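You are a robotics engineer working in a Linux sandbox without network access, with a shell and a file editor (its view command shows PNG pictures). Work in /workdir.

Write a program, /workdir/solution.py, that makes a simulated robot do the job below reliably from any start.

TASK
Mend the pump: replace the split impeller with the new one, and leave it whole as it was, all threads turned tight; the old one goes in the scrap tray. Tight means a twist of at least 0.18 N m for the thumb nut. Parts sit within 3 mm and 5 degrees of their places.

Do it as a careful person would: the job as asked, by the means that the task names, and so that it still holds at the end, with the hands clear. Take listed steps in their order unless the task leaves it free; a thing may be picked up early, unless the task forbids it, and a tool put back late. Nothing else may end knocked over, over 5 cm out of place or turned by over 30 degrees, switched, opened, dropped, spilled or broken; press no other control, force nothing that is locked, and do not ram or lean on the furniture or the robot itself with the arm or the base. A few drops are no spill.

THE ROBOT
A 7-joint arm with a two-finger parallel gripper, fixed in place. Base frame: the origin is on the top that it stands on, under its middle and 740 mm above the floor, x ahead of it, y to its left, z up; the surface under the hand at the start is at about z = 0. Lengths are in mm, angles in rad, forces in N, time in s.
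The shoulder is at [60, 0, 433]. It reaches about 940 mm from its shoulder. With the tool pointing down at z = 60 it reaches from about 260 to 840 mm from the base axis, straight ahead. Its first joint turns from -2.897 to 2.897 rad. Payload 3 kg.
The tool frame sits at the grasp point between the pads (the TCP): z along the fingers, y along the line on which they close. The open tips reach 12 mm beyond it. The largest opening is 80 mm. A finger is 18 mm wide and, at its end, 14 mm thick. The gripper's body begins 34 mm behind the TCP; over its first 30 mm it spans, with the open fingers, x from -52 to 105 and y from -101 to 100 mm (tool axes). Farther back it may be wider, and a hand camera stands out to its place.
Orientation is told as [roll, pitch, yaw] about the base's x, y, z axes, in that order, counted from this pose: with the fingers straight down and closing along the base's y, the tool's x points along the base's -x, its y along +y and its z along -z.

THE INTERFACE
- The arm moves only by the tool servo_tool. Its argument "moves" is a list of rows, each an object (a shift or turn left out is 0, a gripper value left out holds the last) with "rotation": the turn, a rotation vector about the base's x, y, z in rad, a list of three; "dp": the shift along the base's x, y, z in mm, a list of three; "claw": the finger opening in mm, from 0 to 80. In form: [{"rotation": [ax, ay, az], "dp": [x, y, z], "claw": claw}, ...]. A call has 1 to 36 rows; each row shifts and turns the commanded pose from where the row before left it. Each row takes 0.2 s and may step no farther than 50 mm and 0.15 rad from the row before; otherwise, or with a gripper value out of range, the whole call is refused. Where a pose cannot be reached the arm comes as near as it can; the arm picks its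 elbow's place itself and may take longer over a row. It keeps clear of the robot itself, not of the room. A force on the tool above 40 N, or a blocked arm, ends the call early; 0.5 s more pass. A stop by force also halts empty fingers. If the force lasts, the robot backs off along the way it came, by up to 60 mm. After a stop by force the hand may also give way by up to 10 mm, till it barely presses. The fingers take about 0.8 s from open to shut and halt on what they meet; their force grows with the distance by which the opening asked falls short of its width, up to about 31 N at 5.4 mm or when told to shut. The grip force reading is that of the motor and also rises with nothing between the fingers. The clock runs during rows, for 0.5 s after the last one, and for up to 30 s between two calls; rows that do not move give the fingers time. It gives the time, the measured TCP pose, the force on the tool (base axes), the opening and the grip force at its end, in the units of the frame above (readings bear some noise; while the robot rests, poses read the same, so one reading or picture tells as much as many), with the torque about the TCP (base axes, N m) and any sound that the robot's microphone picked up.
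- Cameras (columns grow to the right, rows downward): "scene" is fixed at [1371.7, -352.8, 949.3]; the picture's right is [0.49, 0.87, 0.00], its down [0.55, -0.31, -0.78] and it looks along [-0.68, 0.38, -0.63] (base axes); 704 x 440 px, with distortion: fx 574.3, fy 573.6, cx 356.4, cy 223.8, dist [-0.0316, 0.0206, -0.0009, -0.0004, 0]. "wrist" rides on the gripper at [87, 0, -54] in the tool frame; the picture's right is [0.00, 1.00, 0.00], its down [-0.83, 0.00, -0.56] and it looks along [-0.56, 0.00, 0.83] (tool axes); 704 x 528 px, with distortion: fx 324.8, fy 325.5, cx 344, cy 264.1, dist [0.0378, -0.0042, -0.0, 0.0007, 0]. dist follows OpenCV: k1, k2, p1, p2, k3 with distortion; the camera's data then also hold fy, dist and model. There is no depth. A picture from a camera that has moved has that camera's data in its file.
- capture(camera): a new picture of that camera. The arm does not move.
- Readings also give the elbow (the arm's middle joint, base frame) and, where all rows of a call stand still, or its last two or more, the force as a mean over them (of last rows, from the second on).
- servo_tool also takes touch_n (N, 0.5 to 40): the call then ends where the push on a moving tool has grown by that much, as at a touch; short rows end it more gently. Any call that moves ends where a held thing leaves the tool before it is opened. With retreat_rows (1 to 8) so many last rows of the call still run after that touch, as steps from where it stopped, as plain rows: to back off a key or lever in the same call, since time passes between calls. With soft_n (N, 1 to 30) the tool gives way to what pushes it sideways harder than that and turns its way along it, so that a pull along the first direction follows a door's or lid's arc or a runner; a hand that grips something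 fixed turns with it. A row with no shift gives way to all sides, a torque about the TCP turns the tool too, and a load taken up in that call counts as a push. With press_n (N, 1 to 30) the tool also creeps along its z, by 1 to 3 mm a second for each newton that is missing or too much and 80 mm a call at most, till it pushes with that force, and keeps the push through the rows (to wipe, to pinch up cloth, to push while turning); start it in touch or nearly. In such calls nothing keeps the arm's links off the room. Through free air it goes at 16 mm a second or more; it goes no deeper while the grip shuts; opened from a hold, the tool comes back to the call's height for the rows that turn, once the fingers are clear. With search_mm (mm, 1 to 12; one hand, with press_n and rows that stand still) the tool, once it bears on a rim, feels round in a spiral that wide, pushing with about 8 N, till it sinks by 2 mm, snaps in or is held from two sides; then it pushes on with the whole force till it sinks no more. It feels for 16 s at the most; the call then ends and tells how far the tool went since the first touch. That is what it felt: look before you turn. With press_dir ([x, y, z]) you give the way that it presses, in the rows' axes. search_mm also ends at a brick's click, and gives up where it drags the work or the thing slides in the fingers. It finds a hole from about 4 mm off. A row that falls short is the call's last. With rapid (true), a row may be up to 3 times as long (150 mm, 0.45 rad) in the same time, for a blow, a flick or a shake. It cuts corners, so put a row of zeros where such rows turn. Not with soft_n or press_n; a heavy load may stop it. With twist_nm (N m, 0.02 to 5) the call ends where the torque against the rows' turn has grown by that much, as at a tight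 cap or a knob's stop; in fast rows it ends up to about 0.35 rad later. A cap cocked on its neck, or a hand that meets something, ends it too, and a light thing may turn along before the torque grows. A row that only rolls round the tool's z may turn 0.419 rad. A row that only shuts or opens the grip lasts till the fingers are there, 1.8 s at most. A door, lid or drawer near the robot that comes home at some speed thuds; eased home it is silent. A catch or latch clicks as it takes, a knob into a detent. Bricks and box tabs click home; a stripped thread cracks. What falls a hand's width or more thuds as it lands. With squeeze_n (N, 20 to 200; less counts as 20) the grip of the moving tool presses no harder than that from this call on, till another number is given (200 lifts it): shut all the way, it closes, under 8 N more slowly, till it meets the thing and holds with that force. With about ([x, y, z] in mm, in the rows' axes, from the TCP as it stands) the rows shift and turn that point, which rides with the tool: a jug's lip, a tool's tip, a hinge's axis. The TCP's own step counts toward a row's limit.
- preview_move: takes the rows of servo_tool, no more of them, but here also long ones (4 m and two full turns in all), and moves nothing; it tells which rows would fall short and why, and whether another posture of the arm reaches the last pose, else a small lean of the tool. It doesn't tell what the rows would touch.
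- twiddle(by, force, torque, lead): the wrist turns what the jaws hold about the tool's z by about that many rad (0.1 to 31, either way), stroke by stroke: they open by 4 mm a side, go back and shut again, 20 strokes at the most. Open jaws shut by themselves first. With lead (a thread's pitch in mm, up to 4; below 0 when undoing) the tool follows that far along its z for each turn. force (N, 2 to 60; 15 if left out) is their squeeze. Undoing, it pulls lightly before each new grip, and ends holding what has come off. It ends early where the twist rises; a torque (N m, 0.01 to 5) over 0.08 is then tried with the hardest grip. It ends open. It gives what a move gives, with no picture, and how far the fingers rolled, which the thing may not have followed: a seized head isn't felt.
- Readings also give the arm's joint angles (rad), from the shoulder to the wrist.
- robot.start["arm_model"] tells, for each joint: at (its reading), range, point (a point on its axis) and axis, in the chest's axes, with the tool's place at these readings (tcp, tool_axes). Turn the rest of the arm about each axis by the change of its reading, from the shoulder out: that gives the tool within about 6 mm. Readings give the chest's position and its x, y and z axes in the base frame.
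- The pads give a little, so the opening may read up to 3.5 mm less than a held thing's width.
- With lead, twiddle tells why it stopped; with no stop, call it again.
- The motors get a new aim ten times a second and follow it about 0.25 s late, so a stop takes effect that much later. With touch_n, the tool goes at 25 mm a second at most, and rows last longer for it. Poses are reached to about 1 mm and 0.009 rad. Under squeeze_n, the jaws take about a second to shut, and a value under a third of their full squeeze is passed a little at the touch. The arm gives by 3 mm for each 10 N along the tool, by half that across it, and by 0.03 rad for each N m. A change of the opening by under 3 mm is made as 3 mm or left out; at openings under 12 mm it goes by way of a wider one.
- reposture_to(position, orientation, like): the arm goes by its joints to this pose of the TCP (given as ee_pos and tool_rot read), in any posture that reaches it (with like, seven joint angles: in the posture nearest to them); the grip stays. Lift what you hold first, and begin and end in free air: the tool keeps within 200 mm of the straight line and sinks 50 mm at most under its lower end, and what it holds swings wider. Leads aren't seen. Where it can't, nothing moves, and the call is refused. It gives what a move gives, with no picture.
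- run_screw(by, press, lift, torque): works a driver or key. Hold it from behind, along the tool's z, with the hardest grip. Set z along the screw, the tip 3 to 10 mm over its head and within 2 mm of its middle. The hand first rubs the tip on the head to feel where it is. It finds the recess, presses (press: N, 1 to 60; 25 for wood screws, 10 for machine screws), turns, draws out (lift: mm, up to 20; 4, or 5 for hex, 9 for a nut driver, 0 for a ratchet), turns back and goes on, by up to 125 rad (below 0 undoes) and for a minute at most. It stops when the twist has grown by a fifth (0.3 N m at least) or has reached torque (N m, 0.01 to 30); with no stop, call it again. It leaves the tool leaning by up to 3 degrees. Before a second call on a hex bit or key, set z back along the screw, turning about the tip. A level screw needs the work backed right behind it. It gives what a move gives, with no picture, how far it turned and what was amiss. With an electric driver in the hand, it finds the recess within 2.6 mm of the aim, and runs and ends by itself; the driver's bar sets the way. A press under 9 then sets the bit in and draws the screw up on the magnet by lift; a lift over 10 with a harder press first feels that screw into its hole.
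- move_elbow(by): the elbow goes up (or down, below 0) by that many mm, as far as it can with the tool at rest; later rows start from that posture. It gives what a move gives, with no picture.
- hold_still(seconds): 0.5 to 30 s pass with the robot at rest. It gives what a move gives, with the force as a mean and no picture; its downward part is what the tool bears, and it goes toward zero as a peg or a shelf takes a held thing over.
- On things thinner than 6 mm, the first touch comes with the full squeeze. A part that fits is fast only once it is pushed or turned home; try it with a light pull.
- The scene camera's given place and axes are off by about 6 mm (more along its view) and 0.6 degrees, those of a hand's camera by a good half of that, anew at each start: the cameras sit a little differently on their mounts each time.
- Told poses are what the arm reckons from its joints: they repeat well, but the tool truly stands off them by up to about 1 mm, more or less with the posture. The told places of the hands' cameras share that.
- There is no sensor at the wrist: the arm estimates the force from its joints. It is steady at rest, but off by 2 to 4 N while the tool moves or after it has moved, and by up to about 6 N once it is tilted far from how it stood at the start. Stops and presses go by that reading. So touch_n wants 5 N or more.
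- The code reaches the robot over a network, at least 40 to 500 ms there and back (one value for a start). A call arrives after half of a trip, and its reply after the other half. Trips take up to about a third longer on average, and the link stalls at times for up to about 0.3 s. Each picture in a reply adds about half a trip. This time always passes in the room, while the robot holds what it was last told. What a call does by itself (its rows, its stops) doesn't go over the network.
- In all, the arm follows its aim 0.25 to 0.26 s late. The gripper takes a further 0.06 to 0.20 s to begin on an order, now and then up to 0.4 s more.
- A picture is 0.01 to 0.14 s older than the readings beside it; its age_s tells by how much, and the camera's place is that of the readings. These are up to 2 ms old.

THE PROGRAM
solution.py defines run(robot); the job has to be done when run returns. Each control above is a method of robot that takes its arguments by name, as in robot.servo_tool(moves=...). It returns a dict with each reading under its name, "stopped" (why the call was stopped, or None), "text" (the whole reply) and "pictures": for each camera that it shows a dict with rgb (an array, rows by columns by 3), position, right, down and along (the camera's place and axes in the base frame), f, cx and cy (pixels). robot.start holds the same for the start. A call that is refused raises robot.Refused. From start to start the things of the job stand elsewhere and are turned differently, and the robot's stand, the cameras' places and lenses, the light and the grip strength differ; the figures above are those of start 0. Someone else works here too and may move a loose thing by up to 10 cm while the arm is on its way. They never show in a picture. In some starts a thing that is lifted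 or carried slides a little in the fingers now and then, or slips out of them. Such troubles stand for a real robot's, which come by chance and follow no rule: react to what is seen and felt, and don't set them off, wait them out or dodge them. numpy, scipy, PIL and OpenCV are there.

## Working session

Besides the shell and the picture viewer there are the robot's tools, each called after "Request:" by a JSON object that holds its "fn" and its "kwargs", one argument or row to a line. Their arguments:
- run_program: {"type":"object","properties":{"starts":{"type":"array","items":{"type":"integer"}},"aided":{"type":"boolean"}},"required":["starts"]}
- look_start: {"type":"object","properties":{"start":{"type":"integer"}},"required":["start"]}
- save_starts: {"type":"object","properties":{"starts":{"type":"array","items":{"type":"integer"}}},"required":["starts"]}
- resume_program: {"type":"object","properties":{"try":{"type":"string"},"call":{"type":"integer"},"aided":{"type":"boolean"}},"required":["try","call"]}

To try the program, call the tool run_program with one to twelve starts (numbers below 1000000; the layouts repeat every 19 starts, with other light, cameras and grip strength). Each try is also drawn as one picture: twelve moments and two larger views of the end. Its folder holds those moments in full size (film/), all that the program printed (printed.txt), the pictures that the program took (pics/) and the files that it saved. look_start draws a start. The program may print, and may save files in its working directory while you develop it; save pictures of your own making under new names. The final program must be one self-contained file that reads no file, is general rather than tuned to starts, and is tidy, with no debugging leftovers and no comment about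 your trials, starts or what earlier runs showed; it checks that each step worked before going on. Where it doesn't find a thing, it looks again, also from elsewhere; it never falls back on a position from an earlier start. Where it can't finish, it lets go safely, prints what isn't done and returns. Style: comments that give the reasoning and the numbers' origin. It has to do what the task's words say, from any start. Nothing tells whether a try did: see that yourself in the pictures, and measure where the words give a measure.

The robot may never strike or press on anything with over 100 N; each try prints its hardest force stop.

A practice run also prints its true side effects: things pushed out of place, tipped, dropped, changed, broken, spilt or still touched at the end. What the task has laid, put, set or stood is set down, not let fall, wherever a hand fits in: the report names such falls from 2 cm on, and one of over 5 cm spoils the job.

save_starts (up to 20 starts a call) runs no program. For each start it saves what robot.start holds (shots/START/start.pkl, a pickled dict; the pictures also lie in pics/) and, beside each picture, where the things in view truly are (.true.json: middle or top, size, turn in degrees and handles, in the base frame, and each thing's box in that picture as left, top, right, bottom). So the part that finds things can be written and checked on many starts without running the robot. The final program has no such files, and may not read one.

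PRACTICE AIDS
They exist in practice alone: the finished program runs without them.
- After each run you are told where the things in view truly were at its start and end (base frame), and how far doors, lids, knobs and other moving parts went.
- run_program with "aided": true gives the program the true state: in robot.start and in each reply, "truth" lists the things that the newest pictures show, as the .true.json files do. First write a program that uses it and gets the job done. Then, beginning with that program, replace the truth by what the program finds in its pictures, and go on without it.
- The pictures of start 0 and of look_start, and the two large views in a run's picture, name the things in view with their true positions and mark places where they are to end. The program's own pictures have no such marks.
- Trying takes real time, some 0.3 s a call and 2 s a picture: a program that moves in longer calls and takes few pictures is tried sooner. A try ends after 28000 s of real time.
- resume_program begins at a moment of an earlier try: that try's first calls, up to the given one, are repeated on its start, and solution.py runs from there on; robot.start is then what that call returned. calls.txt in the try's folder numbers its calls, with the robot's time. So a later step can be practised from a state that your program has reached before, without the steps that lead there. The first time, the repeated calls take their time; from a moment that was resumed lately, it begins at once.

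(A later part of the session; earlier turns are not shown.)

```bash
cd /workdir; cat src/40_arm.py
```

```text
# --------------------------------------------------------------------------
# Moving
# --------------------------------------------------------------------------

class Trouble(Exception):
    """A step did not go as it should."""


SHOULDER = np.array([60.0, 0.0, 433.0])
# The hand's twist is its yaw against the direction in which the arm points. The last joint
# lets it go from -2.08 to 3.65 rad; 0.3 is kept free at each end for the elbow's wandering.
TWIST_MIDDLE, TWIST_SPAN = 0.785, 2.56
NEAR, FAR = 330.0, 720.0  # between these radii from the shoulder the hand can point down at any height used
HIGH = 380.0  # at this height of the TCP the hand clears everything, the 265 mm tall leaflet too
LOW = 180.0  # and at this one, a load clears the pump
CRAMPED = -5.0  # the least clearance() that is taken where there is no better
STILL = {'dp': [0, 0, 0]}


def stance(tool):
    """A tool pose as (radius, direction, height, twist, lean about x, lean about y).
    Going evenly from one twist to another never leads through the last joint's stop."""
    x, y, _ = tool[:3, 3] - SHOULDER
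    lean = np.cross((0, 0, 1), -tool[:3, 2]) / np.sinc(lean_of(tool) / np.pi)
    direction = np.arctan2(y, x)
    twist = yaw_of(pose(turn=-lean) @ tool @ FINGERS_DOWN) - direction
    return np.array([np.hypot(x, y), direction, tool[2, 3], wrap(twist - TWIST_MIDDLE) + TWIST_MIDDLE, *lean[:2]])


def twist_of(tool):
    return stance(tool)[3]


def bearing(place):
    """The radius and direction of a place, seen from the shoulder."""
    return stance(pose(place) @ FINGERS_DOWN)[:2]


def tool_at(radius, direction, height, twist, lean_x=0.0, lean_y=0.0):
    at = SHOULDER[0] + radius * np.cos(direction), radius * np.sin(direction), height
    return pose(at, (lean_x, lean_y, 0)) @ upright(yaw=direction + twist) @ FINGERS_DOWN


def wrist_of(tool):
    """The wrist's middle: by the arm's model, 207 mm behind the TCP and 88 mm in toward the robot."""
    along = tool[:3, 2]
    outward = np.cross(along, np.cross((0, 0, 1), tool[:3, 3] - SHOULDER))
    return tool[:3, 3] - 207 * along - 88 * outward / np.linalg.norm(outward)


def within_reach(tool):
    """The arm's two long links hold the wrist from 212 to 719 mm off the shoulder.
    Leaning by more than 55 degrees would bring the wrist down on the table."""
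    return (lean_of(tool) < 55 * DEG and 200 < np.linalg.norm(wrist_of(tool) - SHOULDER) < 708
            and abs(twist_of(tool) - TWIST_MIDDLE) < TWIST_SPAN)


def kept_out(tool):
    """The pose, moved outward if need be till its wrist is 216 mm off the shoulder. To come nearer,
    the arm would swing its elbow far to one side, and from there it may not find its way on."""
    x, y, z = wrist_of(tool) - SHOULDER
    lack = np.sqrt(max(216 ** 2 - z ** 2, 0)) - np.hypot(x, y)
    return shifted(tool, np.array([x, y, 0]) * max(lack, 0) / np.hypot(x, y))


def rows_along(poses, stride=40.0, turn=0.14):
    """servo_tool's rows through these poses: at most `stride` mm and `turn` rad each."""
    rows = []
    for a, b in zip(poses, poses[1:]):
        shift, rotation = b[:3, 3] - a[:3, 3], turn_of(b @ inverse(a))
        n = max(1, int(np.ceil(max(np.linalg.norm(shift) / stride, np.linalg.norm(rotation) / turn))))
        rows += [{'dp': list(shift / n), 'rotation': list(rotation / n)}] * n
    return rows


def between(A, B):
    """Poses on the way from A to B, about one row apart. The way is straight, so that it stays over
    the table, but where it would come nearer to the shoulder than NEAR, it bends round."""
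    a, b = stance(A), stance(B)
    length = np.linalg.norm([b[0] - a[0], (b[1] - a[1]) * max(a[0], b[0]), b[2] - a[2]])
    turn = abs(b[1] + b[3] - a[1] - a[3]) + np.linalg.norm(b[4:] - a[4:])
    n = max(1, int(np.ceil(max(length / 38, turn / 0.135))))
    way = np.linspace(a, b, n + 1)[1:]
    x, y, _ = (np.linspace(A[:3, 3], B[:3, 3], n + 1)[1:] - SHOULDER).T
    way[:, 0] = np.maximum(np.hypot(x, y), np.minimum(way[:, 0], NEAR))
    if abs(b[1] - a[1]) < 2.6:  # else the straight line passes close by the robot, or behind it
        way[:, 1] = np.arctan2(y, x)
    return [kept_out(tool_at(*c)) for c in way]


def clearance(tool, opening, points, load=NOTHING):
    """How much room the hand has to these points and to the table, beyond what it should have: 1.5 mm for
    the fingers and their load, whose places are known well, and 9 mm for the body and the wrist (3 mm to
    the table, which is known exactly). What the fingers lack counts fourfold, so that -5 still means clear."""
    near = points[np.abs(points - tool[:3, 3]).max(1) < 330]
    own = np.vstack([apply(inverse(tool), near), [0, 0, 500]])
    own = own[(np.abs(own[:, :2]).max(1) < 150) & (own[:, 2] > -190)]
    tips, wrist = fingers(opening), wrist_of(tool)
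    low_tips, low_body = (apply(tool, shape.corners())[:, 2].min() for shape in (tips, PALM))
    fine = min((tips + load).distance(own).min(), low_tips, low_body - 1.5) - 1.5
    round_wrist = min(np.linalg.norm(near - wrist, axis=1).min(initial=500) - 100, wrist[2] - 65)
    return min(4 * fine, min(PALM.distance(own).min(), round_wrist) - 9)


class Arm:
    def __init__(self, robot):
        self.robot = robot
        self.read(robot.start)

    def read(self, reply):
        turn = Rotation.from_euler('xyz', reply['tool_rot']).as_rotvec()
        self.tool = pose(reply['ee_pos'], turn) @ FINGERS_DOWN
        self.opening, self.torque = reply['grip_width'], reply['moment'][2]

    def run(self, rows, **options):
        """Send rows, 36 a call. Returns why they were stopped, or None."""
        for k in range(0, len(rows), 36):
            try:
                reply = self.robot.servo_tool(moves=rows[k:k + 36], **options)
            except self.robot.Refused as refusal:
                raise Trouble(f'a move was refused ({refusal})')
            self.read(reply)
            if reply['stopped']:
                return reply['stopped']
        return None

    def can_reach(self, tool):
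        """within_reach() is only rough for a leaning hand, so then the robot is asked."""
        if lean_of(tool) < 0.3:
            return True
        above = raised(tool, 120)
        way = [self.tool] + between(self.tool, above)[2:-1:3] + [above, tool]
        return 'fall short' not in self.robot.preview_move(moves=rows_along(way, 1000, 3))['text']

    def follow(self, *legs, stride=40.0):
        """Go through free air along lists of poses, halting between them so that no corner is cut."""
        rows, last = [], self.tool
        for leg in filter(None, legs):
            rows += rows_along([last] + leg, stride) + [STILL]
            last = leg[-1]
        stopped = self.run(rows + [STILL])
        off = inverse(last) @ self.tool
        if stopped or np.linalg.norm(off[:3, 3]) > 20 or np.linalg.norm(turn_of(off)) > 0.15:
            raise Trouble(f'the arm did not get where it was sent ({stopped or "out of reach"})')

    def rise(self, by):
        self.follow(between(self.tool, raised(self.tool, by)))

    def trim(self, goal):
        """A short move that ends on the goal. The joints stick by up to 1 mm, so it is tried again."""
        for _ in range(3):
            self.follow([goal])
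            if np.linalg.norm(self.tool[:3, 3] - goal[:3, 3]) < 0.6:
                break

    def feel(self, goal, stride=2.5, touch=12):
        """Go slowly toward the goal, and stop at a touch. The force reading wanders by 4 N while the
        arm moves, so less than 10 N would stop it in mid-air. Returns how far it fell short along its way."""
        way = goal[:3, 3] - self.tool[:3, 3]
        self.run(rows_along([self.tool, goal], stride), touch_n=touch)
        return (goal[:3, 3] - self.tool[:3, 3]) @ way / max(np.linalg.norm(way), 1e-6)

    def idle_torque(self):
        """What the torque about the vertical reads with nothing on the hand: up to 0.15 N m either way."""
        return self.robot.hold_still(seconds=2)['moment'][2]

    def grip(self, opening):
        self.run([{'claw': opening}])

    def roll(self, angle, rise=0.0, first=(), step=0.4, **options):
        """After the rows `first`, turn the hand about the vertical. A row that only rolls may turn 0.419 rad."""
        n = max(1, int(np.ceil(abs(angle) / step)))
        stopped = self.run(list(first) + [{'rotation': [0, 0, angle / n], 'dp': [0, 0, rise / n]}] * n, **options)
        if stopped:
            raise Trouble(f'the hand was stopped in turning ({stopped})')
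```

```bash
cd /workdir; cat src/60_job.py
```

```text
# --------------------------------------------------------------------------
# Handling the parts
# --------------------------------------------------------------------------

HOVER = 45.0  # from so high above its grip, the hand sees a whole part ahead of the fingers
TIGHT = 0.2  # N m: the 0.18 asked for, and the error of the idle reading


class Hands(Bench):
    """Taking, carrying and putting down. Each step raises Trouble if it did not work."""

    def __init__(self, robot):
        super().__init__(robot)
        self.width = 26.0  # of the part that is being handled, where the fingers take it

    # ---- choosing poses

    def room_at(self, tool, width, points):
        """The room for the open hand to go down to this pose; far below zero if the arm can't reach it."""
        room = 12.0 if within_reach(tool) else -100.0
        for up in (0, HOVER / 2):
            if room > CRAMPED:
                room = min(room, clearance(raised(tool, up), width + SPARE, points))
        return room

    def roomiest(self, groups, points, allowed=lambda choice: True):
        """`groups` are lists of (choice, tool pose, width), the most wanted list first. Returns the best choice
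        of the first list in which the hand has its room; failing that, the least cramped of all; or None."""
        def first_in_reach(options):
            options = islice((option for option in options if allowed(option[1])), 8)
            return next((choice for _, choice, tool in options if self.arm.can_reach(tool)), None)

        twist, cramped = twist_of(self.arm.tool), []
        for group in groups:
            rated = [(self.room_at(tool, width, points), choice, tool) for choice, tool, width in group]
            roomy = [option for option in rated if option[0] > 0]
            choice = first_in_reach(sorted(roomy, key=lambda option: abs(twist_of(option[2]) - twist) - option[0]))
            if choice is not None:
                return choice
            cramped += [option for option in rated if CRAMPED < option[0] <= 0]
        return first_in_reach(best_first(cramped))

    def choose_grasp(self, part, goals):
        """A straight grasp that also suits one of the poses that the part is to go to, if there is one. Else
        the hand is pitched as little as gets it to the part, which may stand in a corner or have fallen over.
        An ear is the last resort."""
        points, tilt = self.obstacles(part), tilt_of(part.pose)

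        def lists():
            for wanted in (4, 0):
                yield [grasp for grasp in part.grasps(part.ways)
                       if any(self.room_at(goal @ grasp.pose, grasp.width, points) > wanted for goal in goals)]
            yield part.grasps(part.ways)
            for by_ear in (False, True) if part.ear else (False,):
                for pitch in np.arange(0, 181, 5) * DEG:
                    if abs(pitch - tilt) < 55 * DEG:
                        yield part.grasps(range(0, 360, 5), pitch, (0, 3, 6) if tilt > 45 * DEG else (0,), by_ear)

        groups = ([(grasp, part.pose @ grasp.pose, grasp.width) for grasp in grasps] for grasps in lists())
        grasp = self.roomiest(groups, points, part.allows)
        if grasp is None:
            raise Trouble(f'there is no room to take the {part.name}')
        return grasp

    def choose_goal(self, lists, allowed=lambda goal: True):
        """Of these lists of poses for the held part, the pose that suits the hand best, or None."""
        groups = ([(goal, goal @ inverse(self.in_hand), self.width) for goal in goals] for goals in lists)
        return self.roomiest(groups, self.obstacles(), allowed)

    def choose_place(self, part, places):
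        """A pose for the held part on one of these places: upright if the hand can manage, else as nearly so as
        it can. If it would not rock onto its foot from there, it is laid on its side, in such a way that a hand
        which leans 45 degrees toward its head can take it again and right it further."""
        def tilted(angle):
            return inverse(self.in_hand) @ pose(turn=(0, angle, 0)) @ self.in_hand

        def leads_on(goal):
            if part is self.old or tilt_of(goal) < (part.rocks + 3) * DEG:
                return True
            x, y, _ = apply(goal, (0, 0, part.head[0]))
            tool = upright(x, y, 25, np.arctan2(goal[1, 2], goal[0, 2])) @ pose(turn=(0, 45 * DEG, 0)) @ FINGERS_DOWN
            return self.room_at(tool, part.head[1], self.obstacles()) > 5 and self.arm.can_reach(tool)

        goal = self.choose_goal(([part.rested(upright(yaw=yaw * DEG) @ tilted(side * DEG), place)
                                  for yaw in range(0, 360, 20) for side in {angle, -angle}]
                                 for angle in range(0, 130, 5) if not part.rocks < angle < 80 for place in places), leads_on)
        if goal is None:
            raise Trouble(f'there is no room to put the {part.name} down')
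        return goal

    def free_spots(self):
        """Places to set a part aside, best first: near the pump, in easy reach, well clear of all
        else, and where the hand can turn freely."""
        free = self.bare & ~footprint(np.vstack([apply(thing.pose, thing.skin) for thing in self.placed()]))
        room = ndimage.distance_transform_edt(free) * CELL
        cost = (np.linalg.norm(PLAN - self.pump[:3, 3], axis=2) + 6 * np.maximum(85 - room, 0)
                + 2 * self.crowding + 2 * np.maximum(RADIUS - 620, 0))
        if self.leaflet is not None:
            cost += 2 * np.maximum(150 - LEAFLET.at(self.leaflet).distance(PLAN), 0)
        cost[(room < 60) | (RADIUS < NEAR) | (RADIUS > FAR)] = np.inf  # the chamber's ears reach 49 mm out
        spots = []
        while len(spots) < 5 and np.isfinite(cost.min()):
            spots.append(PLAN[np.unravel_index(cost.argmin(), cost.shape)])
            cost[np.linalg.norm(PLAN - spots[-1], axis=2) < 70] = np.inf
        return spots

    # ---- taking

    def holds(self):
        """The pads give, so the opening reads up to 3.5 mm less than the part is wide."""
        return -4.5 < self.arm.opening - self.width < 2.5

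    def check_grip(self, part):
        if not self.holds():
            raise Trouble(f'the {part.name} is not between the fingers')

    def reach(self, part, choose):
        """Bring the open fingers round the part, in the grasp that choose() gives. The part is looked at from
        above and again between the fingers, because someone may have moved it meanwhile."""
        arm = self.arm
        for _ in range(4):
            before, (grasp, self.width) = part.pose, choose()
            arm.grip(self.width + SPARE)
            self.travel(raised(part.pose @ grasp, HOVER))
            if not self.sight(part, [self.look()]):
                break
            if gap(before, part.pose) > 6:
                continue
            arm.trim(kept_out(raised(part.pose @ grasp, HOVER - 15)))
            before = part.pose
            if arm.feel(part.pose @ grasp, stride=4) > 3 or not self.sight(part, [self.look()]) or gap(before, part.pose) > 4:
                break
            return arm.trim(part.pose @ grasp)
        raise Trouble(f'the fingers did not get round the {part.name}')

    def pick(self, part, goals):
        """Take a part and lift it, feeling for a snag till it is off its studs or shaft."""
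        arm = self.arm
        self.reach(part, lambda: self.choose_grasp(part, goals))
        arm.grip(0)
        self.check_grip(part)
        rise = max(part.entry + 6 - self.off_seat(part)[2, 3], 10) if self.is_on_pump(part) else 10
        self.held, self.in_hand = part, inverse(arm.tool) @ part.pose
        if arm.feel(raised(arm.tool, rise), stride=4, touch=16) > 4 and self.holds():
            self.let_go(part)
            raise Trouble(f'the {part.name} does not come up')
        self.check_grip(part)

    # ---- putting down

    def carry(self, part, goal, above):
        """Bring the held part over the goal, and take a picture."""
        self.travel(raised(goal, above) @ inverse(self.in_hand))
        self.check_grip(part)
        return self.look()

    def let_go(self, part):
        """Take the push off the part, open, rise, and look at it."""
        arm = self.arm
        part.pose, self.held = arm.tool @ self.in_hand, None
        arm.run([{'dp': [0, 0, 1.0]}, {'claw': self.width + SPARE}])
        arm.rise(HOVER)
        return [self.look()]

    def set_down(self, part, place):
        """Lower the held part onto the place below it, 1.5 mm farther than it should take, so that
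        it can't drop. Returns pictures that show where it has come to rest."""
        arm, goal = self.arm, self.choose_place(part, [place])
        tool = goal @ inverse(self.in_hand)
        arm.follow(between(arm.tool, raised(tool, arm.tool[2, 3] - tool[2, 3])), [raised(tool, 14)], stride=20)
        arm.feel(raised(tool, -1.5))
        self.check_grip(part)
        views = self.let_go(part)
        part.pose = part.rested(levelled(goal), place)
        part.lost = tilt_of(goal) > (part.rocks + 3) * DEG or not self.sight(part, views)
        return self.search(part) if part.lost else views

    def place_under(self, part, goal):
        return np.r_[apply(goal, part.middle)[:2], apply(goal, part.corners)[:, 2].min()]

    def is_clear(self, place, radius, colour, view):
        """Whether the floor round a place shows nothing but its own colour, but for specks of 200 mm^2 in all."""
        cells = PLAN[np.linalg.norm(PLAN[..., :2] - place[:2], axis=2) < radius] + (0, 0, place[2])
        return (looks_of(colour, cells, [view], self.load().at(self.arm.tool)) < 0.1).sum() * CELL ** 2 < 200

    def park(self, part):
        """Set the held part down on a free spot, having seen that nothing has been moved onto it."""
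        for _ in range(4):
            goal = self.choose_place(part, self.free_spots())
            view, place = self.carry(part, goal, 70), self.place_under(part, goal)
            self.sight_held(view)
            if self.is_clear(place, 50, WOOD, view):
                return self.set_down(part, place)
            self.bare[np.linalg.norm(PLAN - place, axis=2) < 50] = False
        raise Trouble(f'there is no free place for the {part.name}')

    def scrap(self, part):
        """Set the held part down in the tray, as near to its middle as the arm reaches."""
        tray = self.tray
        for _ in range(4):
            if tray.lost:
                self.search(tray)
            before = tray.pose
            # These keep an impeller 10 mm off the tray's walls.
            places = [(x, y, TRAY_FLOOR) for x in (0, -15, 15, -30, 30) for y in (0, -15, 15)]
            goal = self.choose_place(part, apply(before, sorted(places, key=np.linalg.norm)))
            view, place = self.carry(part, goal, 70), self.place_under(part, goal)
            self.sight_held(view)
            tray.lost = not self.sight(tray, [view]) or not self.is_clear(place, 25, DARK, view)
            if not tray.lost and gap(before, tray.pose) < 6:
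                if not (self.sight(tray, self.set_down(part, place)) and self.is_in_tray(part)):
                    tray.lost = True
                    raise Trouble(f'the {part.name} is not in the tray')
                return
        raise Trouble('the tray is not where it was seen')

    # ---- fitting

    def seats(self, part):
        """Where a part may sit. An impeller has six like ways; all else goes back just as it was."""
        return [self.pump @ part.seat @ upright(yaw=k * part.period) for k in range(6 if part is self.new else 1)]

    def offer(self, part, seat):
        """Line the held part up just over its studs or shaft; `seat` is in the pump's frame. Part and
        pump are seen in one picture, so what is wrong with the camera's place drops out."""
        arm = self.arm
        view = self.carry(part, self.pump @ seat, part.entry + 12)
        for _ in range(4):
            if not self.sight_held(view):
                raise Trouble(f'the {part.name} cannot be made out in the hand')
            self.refit_pump([view])
            goal = raised(self.pump @ seat, part.entry + 4) @ inverse(self.in_hand)
            if lean_of(goal) > 6 * DEG:
                raise Trouble(f'the {part.name} has swung in the fingers')
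            far = gap(goal, arm.tool) > 1.5 or np.linalg.norm(turn_of(goal @ inverse(arm.tool))) > 0.025
            arm.trim(goal)
            if not far:
                break
            view = self.look()

    def check_home(self, part, seat, views):
        """See that a part which has been let go sits on its seat."""
        part.pose = self.pump @ seat
        self.refit_pump(views)
        guesses = [raised(self.pump @ seat, lift) for lift in (0, 4, 8)]
        T = self.match(part, views, guesses, (0.3, 0.3, 2, 0.005, 0.005, 0.05))
        if T is not None:
            part.pose = T
        if T is None or not self.is_home(part):
            raise Trouble(f'the {part.name} is not on its seat')

    def seat(self, part, seat):
        """Lower the held part over its studs or shaft. If it catches, lift it and line it up anew."""
        arm = self.arm
        for _ in range(3):
            self.offer(part, seat)
            short = arm.feel(raised(self.pump @ seat, -1.5) @ inverse(self.in_hand), touch=14)
            self.check_grip(part)
            if short < 4.5:
                return self.check_home(part, seat, self.let_go(part))
            arm.feel(raised(self.pump @ seat, part.entry + 7) @ inverse(self.in_hand), stride=4, touch=16)
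        raise Trouble(f'the {part.name} does not go home')

    # ---- threads

    def hand_at_nut(self, nut, lift, twist):
        """The tool on the nut's stud, with the nut `lift` above its seat."""
        seat = self.pump @ nut.seat
        return tool_at(*bearing(seat[:3, 3]), seat[2, 3] + lift + nut.head[0], twist)

    def swing(self, nut):
        """The two twists between which the hand swings at this nut: half a turn, or less if room is short."""
        points, twists = self.obstacles(nut), TWIST_MIDDLE + np.arange(-11, 12) * 0.2
        rooms = np.array([self.room_at(self.hand_at_nut(nut, 0, twist), nut.head[1], points) for twist in twists])
        for steps in (16, 12, 8, 5):
            k = max(range(len(twists) - steps),
                    key=lambda k: rooms[k:k + steps + 1].min() - 0.1 * abs(twists[k] + 0.1 * steps - TWIST_MIDDLE))
            if rooms[k:k + steps + 1].min() > CRAMPED:
                return twists[k], twists[k + steps]
        raise Trouble('there is no room to turn the thumb nut')

    def reach_nut(self, nut, twist):
        """Bring the open fingers round a nut on its stud. Returns how far it is above its seat."""
        lift = max(self.off_seat(nut)[2, 3], 0)
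        self.reach(nut, lambda: Grasp(inverse(nut.pose) @ self.hand_at_nut(nut, lift, twist), nut.head[1]))
        return lift

    def stroke(self, nut, lift, start, end):
        """Open, swing to `start`, take hold and turn to `end`, following the thread. Returns the nut's new lift."""
        arm, travel, height = self.arm, (end - start) * LEAD, np.clip(lift, 0, THREAD)
        twist = twist_of(arm.tool)
        if abs(start - twist) > 0.1:
            arm.roll(start - twist, first=[{'claw': self.width + SPARE}])
        arm.roll(end - start, travel, rows_along([arm.tool, self.hand_at_nut(nut, height, start)]) + [{'claw': 0}])
        self.check_grip(nut)
        nut.pose = raised(self.pump @ nut.seat, np.clip(lift + travel, 0, THREAD))
        return lift + travel

    def unscrew(self, nut):
        """Turn the nut off its stud and lift it. A light pull shows whether it is free."""
        arm, (start, end) = self.arm, self.swing(nut)
        lift = self.reach_nut(nut, start)
        while lift < 3 * THREAD:
            lift = self.stroke(nut, lift, start, end)
            if lift > THREAD + 0.2 * PITCH:
                before = arm.tool
                if arm.feel(raised(before, 6), stride=2) < 2:
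                    self.held, self.in_hand = nut, inverse(self.hand_at_nut(nut, THREAD, end)) @ nut.pose
                    arm.feel(raised(arm.tool, 8), stride=4, touch=16)
                    return self.check_grip(nut)
                arm.feel(before)  # back down before the fingers open, in case it was free after all
        raise Trouble('the thumb nut does not come off')

    def screw_on(self, nut):
        """Start the held nut on its stud, turning it about its own axis under a light push, and tighten it."""
        arm, (end, start) = self.arm, self.swing(nut)
        yaw = yaw_of(inverse(self.pump @ nut.seat) @ self.hand_at_nut(nut, 0, start) @ self.in_hand)
        seat = nut.seat @ upright(yaw=yaw)
        self.offer(nut, seat)
        arm.feel(raised(self.pump @ seat, THREAD - 2) @ inverse(self.in_hand), stride=2)
        self.check_grip(nut)
        axis = apply(arm.tool @ self.in_hand, (0, 0, nut.head[0])) - arm.tool[:3, 3]
        arm.roll(end - twist_of(arm.tool), step=0.14, press_n=7, about=list(axis))
        self.check_grip(nut)
        nut.pose, self.held = arm.tool @ self.in_hand, None
        self.tighten(nut, THREAD + (end - start) * LEAD)

    def tighten(self, nut, lift):
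        """Run the nut between the fingers down from `lift` above its seat, and turn it tight.

        Near the seat it goes in steps of 0.15 rad, with a torque reading after each: for a quarter turn past
        the seat at least, and till the mean of the last eight passes TIGHT (one alone scatters by 0.1 N m).
        From the seat on, the torque rises by 0.4 N m a rad till the pads slip on the knob, at about 0.4 N m,
        which spares the thread. (A stop by twist_nm would let the hand spring back and undo the nut a little.)"""
        arm, (end, start) = self.arm, self.swing(nut)
        arm.grip(self.width + SPARE)
        arm.trim(self.hand_at_nut(nut, lift, twist_of(arm.tool)))
        idle, torques, step = arm.idle_torque(), [], 0.15
        while lift > (start - end) * LEAD:
            lift = self.stroke(nut, lift, start, end)
        lift = self.stroke(nut, lift, start, start - step)
        while lift > -PITCH / 4 or np.mean(torques[-8:]) < TIGHT:
            if lift < -3 * PITCH:
                raise Trouble('the thumb nut does not get tight')
            if twist_of(arm.tool) < end + step:
                lift = self.stroke(nut, lift, start, start - step)
            arm.roll(-step)
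            lift -= step * LEAD
            torques.append(arm.torque - idle)
        self.check_grip(nut)
        arm.grip(self.width + SPARE)
        arm.rise(HOVER)
        self.check_home(nut, nut.seat, [self.look()])


# --------------------------------------------------------------------------
# The job
# --------------------------------------------------------------------------

class Job(Hands):
    """Each step starts from how things stand, so after a mishap it can simply be tried again."""

    slipped = None  # the part that last fell out of the fingers

    def take(self, part, goals=()):
        if self.held is part:
            return
        off = self.off_seat(part)
        if part in self.nuts and np.hypot(*off[:2, 3]) < 3 and abs(off[2, 3]) < THREAD + 1:
            self.unscrew(part)
        else:
            self.pick(part, goals)

    def take_off(self, part):
        if self.held is part or self.is_on_pump(part):
            self.take(part)
            self.park(part)

    def throw_out(self, part):
        """If it has slipped and fallen into the tray, one try is made to take it up and set it down properly."""
        slipped, self.slipped = self.slipped, None
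        if part in (self.held, slipped) or not self.is_in_tray(part):
            self.take(part)
            self.scrap(part)

    def put_on(self, part):
        """A part that is still held after a mishap, or could only be had with the
        hand pitched, is first set down where there is room to take it straight."""
        if self.held is part:
            self.park(part)
        if self.is_home(part):
            if part in self.nuts:
                self.tighten(part, self.reach_nut(part, self.swing(part)[1]))
            return
        for _ in range(4):
            self.take(part, [] if part in self.nuts else self.seats(part))
            if lean_of(self.in_hand) < 5 * DEG:
                if part in self.nuts:
                    return self.screw_on(part)
                goal = self.choose_goal([self.seats(part)])
                if goal is not None:
                    return self.seat(part, inverse(self.pump) @ goal)
            self.park(part)
        raise Trouble(f'the {part.name} cannot be held so that it fits')

    def back_off(self, part):
        """After a mishap: get clear. Unless the part is still in the hand, it has to be looked for."""
        arm = self.arm
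        if self.held and not self.holds():
            part.pose, self.held, self.slipped = arm.tool @ self.in_hand, None, part
        if not self.held:
            part.lost = True
            arm.grip(max(arm.opening, self.width + SPARE))
        arm.feel(kept_out(raised(arm.tool, np.clip(LOW - arm.tool[2, 3], 1, 70))), stride=5, touch=20)

    def persist(self, step, part):
        for tries_left in reversed(range(12)):
            if part.lost:
                self.search(part)
            try:
                return step(part)
            except Trouble:
                self.back_off(part)
                if not tries_left:
                    raise

    def inspect(self):
        """A last look at the pump, from all round."""
        views = self.look_round(self.pump[:3, 3], 215)
        for part in [self.chamber, self.cover] + self.nuts:
            self.check_home(part, part.seat, views)

    def leave(self):
        """Put down what is still held, and take the hand well clear."""
        try:
            if self.held:
                self.park(self.held)
        finally:
            self.arm.rise(max(300 - self.arm.tool[2, 3], 0))

    def mend(self):
        """The steps of the leaflet, in its order."""
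        steps = ([('find the pump, the new impeller and the tray', self.survey)]
                 + [(f'take off the {part.name}', self.persist, self.take_off, part)
                    for part in self.nuts + [self.cover, self.chamber]]
                 + [('put the split impeller in the tray', self.persist, self.throw_out, self.old)]
                 + [(f'fit the {part.name}', self.persist, self.put_on, part)
                    for part in [self.new, self.chamber, self.cover] + self.nuts]
                 + [('see that the pump is whole', self.inspect)])
        for k, (_, step, *arguments) in enumerate(steps):
            try:
                step(*arguments)
            except Trouble as trouble:
                print(f'Stopped, because {trouble}. Not done:', '; '.join(name for name, *_ in steps[k:]))
                return
        print('The pump is mended.')


def run(robot):
    job = Job(robot)
    job.mend()
    try:
        job.leave()
    except Trouble as trouble:
        print(f'Not done: put down the last part, because {trouble}')
```

```bash
cd /workdir; cat src/50_bench.py
```

```text
# --------------------------------------------------------------------------
# What is where
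# --------------------------------------------------------------------------

Grasp = namedtuple('Grasp', 'pose width')  # the tool's pose in a part's frame, and the part's width there
SPARE = 17.0  # the fingers open this much wider than what they take
RADIUS = np.linalg.norm(PLAN[..., :2] - SHOULDER[:2], axis=2)  # of each cell from the shoulder


class Thing:
    """Something loose. It looks the same after a turn by `period` (0: by any angle)."""

    def __init__(self, name, shape, colour, period):
        self.name, self.shape, self.colour, self.period = name, shape, colour, period
        self.skin, self.corners = shape.skin(4), shape.corners()
        size = np.ptp(self.corners, axis=0)
        self.radius, self.middle = size[:2].mean() / 2, np.array([0, 0, size[2] / 2])
        self.pose, self.lost = None, True  # while it is lost, the pose tells where to start looking

    def rested(self, T, place):
        """T shifted so that the thing rests on this place."""
        return shifted(T, place - np.r_[apply(T, self.middle)[:2], apply(T, self.corners)[:, 2].min()])

    def lies(self, tilt=0, floor=0.0):
        """Poses in which it rests on a floor at the origin, tilted by so many degrees in any direction."""
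        flat = tilt in (0, 180)
        spins = np.arange(0, max(self.period, 1e-3), (12 if flat else 30) * DEG)
        return [self.rested(upright(yaw=yaw * DEG) @ pose(turn=(0, tilt * DEG, 0)) @ upright(yaw=spin), (0, 0, floor))
                for spin in spins for yaw in ([0] if flat else range(0, 360, 20))]


class Part(Thing):
    """A part of the pump. `seat` is its place in the pump's frame, and `entry` how far above that it comes
    off its studs or shaft. It is taken by its `head`, or by its `foot` when it lies upside down: each is
    the TCP's height on it and its width there; `ear` is that height if it can be taken by an ear as well.
    `ways` are the hand's usual yaws on it. From a tilt of up to `rocks` it rocks back onto its foot. (Degrees.)"""

    def __init__(self, name, shape, colour, period, seat, entry, head, foot, ear=None, ways=range(0, 360, 30), rocks=55):
        super().__init__(name, shape, colour, period)
        self.seat, self.entry, self.head, self.foot = seat, entry, head, foot
        self.ear, self.ways, self.rocks = ear, ways, rocks

    def grasps(self, ways, pitch=0.0, backs=(0,), by_ear=False):
        """Grasps from these ways, with the hand pitched to either side about the
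        line between its pads, and drawn back by `backs`."""
        height, width = (self.ear, 18) if by_ear else self.head
        height += 9.5 * np.sin(pitch) - 12 * (1 - np.cos(pitch))  # keeps the tips' lowest corner at its height
        if pitch >= 100 * DEG:
            height, width = self.foot[0], 18 if by_ear else self.foot[1]
        return [Grasp(centre @ upright(z=height, yaw=way * DEG) @ FINGERS_DOWN @ pose(turn=(0, side, 0))
                      @ upright(z=-back), width)
                for centre in (STUDS if by_ear else [np.eye(4)]) for way in ways
                for side in {pitch, -pitch} for back in backs]

    def allows(self, grasp):
        """Whether the hand can shut there without meeting the rest of the part."""
        hand = fingers(grasp.width) + fingers(grasp.width + SPARE) + PALM
        return hand.distance(apply(inverse(grasp.pose), self.skin)).min() > 0.2


class Bench:
    """The robot's picture of the table, and the looking and moving that keep it true."""

    def __init__(self, robot):
        self.robot, self.arm = robot, Arm(robot)
        self.mount, self.wood = np.eye(4), None  # the hand camera's seat, and the table's tone in it
        self.pump = self.leaflet = None
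        self.bare = self.top = None  # the cells of PLAN that are free, and those on the table
        self.crowding = None  # for each cell, how much room the hand lacks there to turn freely
        self.fixed = STAND.skin(12)  # points on all that is to stay where it is
        self.held = self.in_hand = None
        self.hunch = None  # the best guess of the last spot(), however poor
        # The fingertips reach 12 mm past the TCP. Each grip keeps them just clear of what lies below:
        # the cover's pipe (nuts), the cover's disc, the motor's top (chamber) and the vanes.
        self.nuts = [Part('thumb nut', NUT, RED, 0, stud @ upright(z=102), 12.5, (29.5, 26), (2, 17.2), rocks=15)
                     for stud in STUDS]
        self.cover = Part('inlet cover', COVER, CREAM, np.pi, upright(z=96), 18.5, (20, 26.5), (1, 52),
                          ear=14, ways=(15, 45, 75, 195, 225, 255))
        self.chamber = Part('pump chamber', CHAMBER, GREY, 2 * np.pi, upright(z=70), 44.5, (22, 52), (4, 52),
                            ear=22, ways=(20, 45, 200, 225))
        self.old, self.new = (Part(name, impeller(colour), colour, 60 * DEG, upright(z=73), 13.4, (26.6, 14), (1, 36))
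                              for name, colour in (('split impeller', BROWN), ('new impeller', PALE)))
        self.tray = Thing('scrap tray', TRAY, DARK, np.pi)
        self.things = self.nuts + [self.cover, self.chamber, self.old, self.new, self.tray]

    # ---- what is known

    def placed(self, without=None):
        return [thing for thing in self.things if not thing.lost and thing not in (without, self.held)]

    def load(self):
        """The held part's shape in the tool's frame."""
        return self.held.shape.at(self.in_hand) if self.held else NOTHING

    def known(self, without=None):
        """The shapes of all that is known, where it is."""
        shapes = [thing.shape.at(thing.pose) for thing in self.placed(without)] + [MOTOR.at(self.pump)]
        if self.leaflet is not None:
            shapes.append(LEAFLET.at(self.leaflet))
        if self.held is not without:
            shapes.append(self.load().at(self.arm.tool))
        return sum(shapes, NOTHING)

    def obstacles(self, without=None):
        return np.vstack([self.fixed] + [apply(thing.pose, thing.skin) for thing in self.placed(without)])

    def is_on_pump(self, thing):
        return gap(thing.pose, self.pump) < 65 and thing.pose[2, 3] > 55

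    def off_seat(self, part):
        """The part's pose, told from its seat."""
        return inverse(self.pump @ part.seat) @ part.pose

    def is_home(self, part):
        """Within the 3 mm and 5 degrees asked for, less what the pictures may be off. (Too low it can only seem.)"""
        off = self.off_seat(part)
        spin = abs(wrap(yaw_of(off), part.period)) if part.period else 0
        return np.hypot(*off[:2, 3]) < 2.3 and -3 < off[2, 3] < 2 and max(tilt_of(off), spin) < 4 * DEG

    def is_in_tray(self, thing):
        x, y, z = apply(inverse(self.tray.pose) @ thing.pose, thing.middle)
        return abs(x) < 52 and abs(y) < 37 and z < 28

    # ---- getting about

    def station(self, place):
        """The bearing of the nearest place over which the hand can turn freely."""
        cost = np.linalg.norm(PLAN[..., :2] - place[:2], axis=2) + 30 * self.crowding
        return bearing(PLAN[np.unravel_index(cost.argmin(), cost.shape)])

    def routes(self, start, goal):
        """Ways up, across and down, the lowest first. The hand turns as it goes, or else only out in the open."""
        for height in np.arange(np.clip(max(start[2, 3], goal[2, 3]), 100, 400), 420, 20):
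            ends = [raised(T, height - T[2, 3]) for T in (start, goal)]
            yield [start, *ends, goal]
            stops = [tool_at(*self.station(T[:3, 3]), *stance(T)[2:]) for T in ends]
            if max(map(gap, ends, stops)) > 20:
                yield [start, ends[0], *stops, ends[1], goal]

    def travel(self, goal):
        """Go to the goal by the first route that leaves 8 mm of extra room all the way, even if the load
        slides down by 7 mm. Across, hand and load stay above anything loose (a cotton reel is 56 mm
        tall), wherever it has been moved to. A load goes at 100 mm/s: should it slip out, it lands near by."""
        start, points, load = self.arm.tool, self.obstacles(), self.load() + self.load().at(upright(z=7))
        rated = []
        for route in self.routes(start, goal):
            legs = list(map(between, route, route[1:]))
            room = min(clearance(T, self.arm.opening, points, load) for T in sum(legs[1:-1], [route[1]]))
            rated.append((room, legs))
            if room > 8:
                break
        room, legs = max(rated, key=lambda route: route[0])
        if room < min(CRAMPED, clearance(start, self.arm.opening, points)):
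            raise Trouble('there is no free way for the hand')
        self.arm.follow(*legs, stride=20 if self.held else 40)

    def look(self, hiding=NOTHING):
        """A picture of the hand's camera. Until its seat is known, the fingers may show 2.5 mm off."""
        picture = self.robot.capture(camera='wrist')['pictures']['wrist']
        hand = fingers(self.arm.opening, 2.5 if self.pump is None else 1.5) + hiding
        view = View(picture, hand.at(self.arm.tool), self.mount, self.wood)
        if self.wood is not None:
            self.wood = view.wood
        return view

    def look_round(self, place, height):
        """Four pictures, a quarter turn of the hand apart; from higher up if the hand has no room to turn."""
        twists, points, (radius, direction) = [-1.55, 0.0, 1.57, 3.1], self.obstacles(), self.station(place)
        if twist_of(self.arm.tool) > TWIST_MIDDLE:
            twists.reverse()
        while height < HIGH and any(clearance(tool_at(radius, direction, height, twist), self.arm.opening, points,
                                              self.load()) < 10 for twist in np.arange(0, 6.3, 0.3)):
            height += 20
        views = []
        for twist in twists:
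            self.travel(tool_at(radius, direction, height, twist))
            views.append(self.look(self.load()))
        return views

    # ---- the first look over the table

    def map_table(self, views):
        """The hand sweeps 125 mm as it turns. It needs that and some more from the robot's
        stand, and from the table's edge, where a wall may stand."""
        self.bare, self.top = bare_table(views)
        room = np.minimum(ndimage.distance_transform_edt(self.top) * CELL, STAND.distance(PLAN + (0, 0, 50)))
        self.crowding = np.maximum(150 - room, 0) + np.abs(RADIUS - RADIUS.clip(NEAR, FAR))

    def stations(self):
        """Places 300 mm apart all over the table, as far as the arm reaches; the nearest first."""
        places = PLAN[::60, ::60][(self.top & (RADIUS > 200) & (RADIUS < 850))[::60, ::60]]
        return sorted(places, key=lambda place: np.linalg.norm(place - self.arm.tool[:3, 3]))

    def survey(self):
        """Find the pump, settle the camera's seat on it, and map the table."""
        arm, pictures = self.arm, self.robot.start['pictures']
        first = [View(pictures['scene']), View(pictures['wrist'], fingers(arm.opening, 2.5).at(arm.tool))]
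        self.map_table(first)
        hints = [bearing(T[:3, 3]) for score, T in pump_guesses(first)[:1] if score > 0.35]
        # 70 mm off the pump's axis, so that these views and the near ones don't all turn about one line.
        hints = [tool_at(radius + (70 if radius < 470 else -70), direction, 0, 0)[:3, 3] for radius, direction in hints]
        for place in hints + self.stations():
            views = self.look_round(place, HIGH)
            if any(score > 0.25 and self.calibrate([guess], views, np.geomspace(30, 2, 24))
                   for score, guess in pump_guesses(views)[:4]):
                self.wood = np.median([view.wood for view in views], axis=0)
                views += self.look_round(self.pump[:3, 3], 215)
                # Only the outlet and the arrow tell the pump's front from its back.
                if self.calibrate([self.pump, self.pump @ upright(yaw=np.pi)], views, np.geomspace(10, 1.5, 12)):
                    break
        else:
            raise Trouble('the pump was not found')
        for part in self.nuts + [self.cover, self.chamber, self.old]:
            part.pose, part.lost = self.pump @ part.seat, False
        newest = views
        for place in self.stations() + [None]:
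            self.map_table(views)
            if self.leaflet is None:
                self.leaflet = find_leaflet(views, self.bare, self.top)
            missing = [thing for thing in (self.tray, self.new) if thing.lost and not self.spot(thing, newest)]
            if not missing:
                break
            if place is None:
                raise Trouble(f'the {missing[0].name} was not found')
            newest = self.look_round(place, HIGH)
            views = views + newest
        others = clutter(views, self.known() + STAND + ARM_FOOT)
        self.top &= ~ndimage.binary_dilation(footprint(others[others[:, 2] > 20]), iterations=2)  # no part can lie there
        self.fixed = np.vstack([self.fixed, others, MOTOR.at(self.pump).skin(4)]
                               + ([] if self.leaflet is None else [LEAFLET.at(self.leaflet).skin(7)]))

    def calibrate(self, guesses, views, reaches):
        """Fit the whole pump and the camera's seat together. The seat is said to be off by some 3 mm
        (more along the view) and 0.3 degrees. A true fit finds 0.7 to 0.9 of the edges, a false one under 0.6."""
        fits = [fit(WHOLE_PUMP, T, (6, 6, 0.7, 0.002, 0.002, 0.08), views, reaches=reaches,
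                    mount_spread=(2, 2, 4, 0.005, 0.005, 0.005)) for T in guesses]
        T, found, mount = max(fits, key=lambda item: item[1])
        if found > 0.62:
            self.pump, self.mount = T, self.mount @ mount
            for view in views:
                view.camera = view.camera @ mount
        return found > 0.62

    # ---- finding things again

    def guesses(self, thing, views, known, fallen):
        """Likely poses of a thing, each with the spread of its fit. What has fallen may lie any way up
        (leaning on an edge, on its side, on its rim and head, on its head), on the pump too. Among so many
        poses only a steep view can tell, so it is looked for no farther off than the camera is high."""
        eye = np.mean([view.eye for view in views], axis=0)
        area = self.top & (np.linalg.norm(PLAN[..., :2] - eye[:2], axis=2) < (eye[2] if fallen else np.inf))
        tall = Shape([solid for solid in known.solids if solid.colour not in (BLUE, DARK)])  # all but plate and tray
        standing = outline_guesses(thing, thing.lies(), 0.7, area, views, known, tall)
        guesses = [(score, T, (4, 4, 0.7, 0.01, 0.01, 0.15)) for score, T in standing[:6]]
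        if not fallen or thing is self.tray:
            return guesses
        alike = Shape([solid for solid in known.solids if solid.colour in (thing.colour, PALE)])
        over_pump = area & (np.linalg.norm(PLAN - self.pump[:3, 3], axis=2) < 55)
        floors = [(4, 4, area, tall), (thing.seat[2, 3], 12, over_pump, alike), (STUD_TIP, 12, over_pump, alike)]
        for floor, spread, area, blind in floors:
            for tilt in (0, 25, 80, 140, 180):
                found = outline_guesses(thing, thing.lies(tilt, floor), spread, area, views, known, blind)
                guesses += [(score, T, (4, 4, spread, 0.15, 0.15, 0.15)) for score, T in found[:3]]
        fallen_back = [(0.7, raised(self.pump @ thing.seat @ upright(yaw=spin), lift), (3, 3, 5, 0.1, 0.1, 0.15))
                       for lift in np.arange(0, thing.entry + 1, 6) if over_pump.any()
                       for spin in (np.arange(3) * 20 * DEG if 0 < thing.period < 2 else [0])]
        return best_first(guesses)[:24] + fallen_back

    def spot(self, thing, views, fallen=False):
        """Search these views for a thing. A guess is rated by its outline, its edges and its colour together."""
        known, merit, best = self.known(thing), 0.0, None
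        for score, T, spread in self.guesses(thing, views, known, fallen):
            T, found, _ = fit(thing.shape, T, spread, views, known, (8, 6, 4, 3, 2, 1.5), pose(apply(T, thing.middle)))
            rating = found ** 2 * np.sqrt(score * colour_match(thing.shape.at(T), views, known))
            if rating > merit and apply(T, thing.corners)[:, 2].min() > -5:  # nothing reaches into the table
                merit, best = rating, T
        self.hunch = best
        if merit < 0.13:  # the thing itself rates 0.15 to 0.6, look-alikes 0.11 at most
            return False
        if thing.pose is not None and thing.period:  # of the poses that look alike, keep the nearest to the last
            off = yaw_of(inverse(thing.pose) @ best)
            best = best @ upright(yaw=wrap(off, thing.period) - off)
        thing.pose, thing.lost = levelled(best) if tilt_of(best) < 3 * DEG else best, False
        return True

    def search(self, thing):
        """Look for a lost thing round the place where it was last, then from higher up, then all over the table; from
        high up, each hunch gets a closer look. Things near it are looked over as well: one may have been moved or hit."""
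        looks = [(thing.pose[:3, 3], LOW)] + [(place, HIGH) for place in [thing.pose[:3, 3]] + self.stations()]
        while looks:
            place, height = looks.pop(0)
            try:
                views = self.look_round(place, height)
            except Trouble:
                continue
            if self.spot(thing, views, fallen=True):
                for other in self.placed(thing):
                    if gap(other.pose, self.arm.tool) < 200 and not self.is_on_pump(other) and not self.sight(other, views):
                        self.spot(other, views, fallen=True)
                return views
            if height == HIGH and self.hunch is not None:
                looks.insert(0, (self.hunch[:3, 3], LOW))
        raise Trouble(f'the {thing.name} cannot be found')

    def match(self, thing, views, guesses, spread, axes=None):
        """Fit a thing from each guess till one fits well. Returns the best pose, or None. Its colour
        is asked for only where there is doubt, because a near view may show mostly sheen or shade."""
        others, best = self.known(thing), (0.0, None)
        for guess in guesses:
            T, found, _ = fit(thing.shape, guess, spread, views, others, (10, 7, 5, 3, 2, 1.5), axes)
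            if thing in (self.old, self.new):  # the fit may have caught the wrong side of a vane, 6 degrees off
                T, found, _ = max((fit(thing.shape, T @ upright(yaw=spin * DEG), spread, views, others, (3, 2, 1.5), axes)
                                   for spin in (0, -6, 6)), key=lambda item: item[1])
            if found > best[0] and (found > 0.7 or thing is self.held or colour_match(thing.shape.at(T), views, others) > 0.08):
                best = found, T
            if best[0] > 0.62:
                break
        return best[1] if best[0] > 0.42 else None

    def refit_pump(self, views):
        """The arm's told pose is off by up to 1 mm, and differently in each posture. So the pump is placed
        anew in each near picture, along with what sits on it."""
        riders = [thing for thing in self.placed() if self.is_on_pump(thing)]
        shape = sum((thing.shape.at(inverse(self.pump) @ thing.pose) for thing in riders), MOTOR)
        T, found, _ = fit(shape, self.pump, (1, 1, 0.4, 0.001, 0.001, 0.008), views,
                          self.load().at(self.arm.tool), (5, 4, 3, 2, 1.5))
        if found > 0.4:
            for thing in riders:
                thing.pose = levelled(T) @ inverse(self.pump) @ thing.pose
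            self.pump = levelled(T)

    def sight(self, thing, views):
        """Update the pose of a thing that ought to be in these near views. False if it isn't there."""
        if self.is_on_pump(thing):
            self.refit_pump(views)
            if self.is_home(thing):
                return True
        standing = tilt_of(thing.pose) < 3 * DEG
        spread = (3, 3, 0.2, 1e-3, 1e-3, 0.1) if standing else (3, 3, 0.5, 0.05, 0.05, 0.1)
        guesses = [shifted(thing.pose, (x, y, 0)) for x, y in ((0, 0), (4, 0), (-4, 0), (0, 4), (0, -4))]
        T = self.match(thing, views, guesses, spread, pose(apply(thing.pose, thing.middle)))
        if T is not None:
            thing.pose = levelled(T) if standing else T
        return T is not None or self.spot(thing, views)

    def sight_held(self, view):
        """Update the held part's pose in the hand; False if it can't be made out. It stays midway between the pads, but
        may have slid along them, spun, or swung about the line between them. Under 3 degrees of swing is the fit's error."""
        tool, part = self.arm.tool, self.held
        changes = [((0, 0, 0), 0, 0), ((0, 0, 5), 0, 0), ((4, 0, 0), 0, 0), ((-4, 0, 0), 0, 0), ((0, 0, 10), 0, 0),
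                   *(((0, 0, 2), swing, 0) for swing in (0.17, -0.17, 0.35, -0.35)),
                   *(((0, 0, 2), 0, spin) for spin in (0.2, -0.2, 0.4, -0.4) if part.period)]
        guesses = [tool @ pose(shift, (0, swing, 0)) @ self.in_hand @ upright(yaw=spin) for shift, swing, spin in changes]
        T = self.match(part, [view], guesses, (2, 0.7, 3, 0.002, 0.05, 0.05), tool)
        if T is None:
            return False
        swing = turn_of(inverse(tool) @ T @ inverse(self.in_hand))[1]
        if abs(swing) < 3 * DEG:
            T, _, _ = fit(part.shape, tool @ pose(turn=(0, -swing, 0)) @ inverse(tool) @ T,
                          (0.5, 0.5, 1, 1e-3, 1e-3, 0.02), [view], self.known(part), (4, 3, 2, 1.5), tool)
        self.in_hand = inverse(tool) @ T
        return True
```

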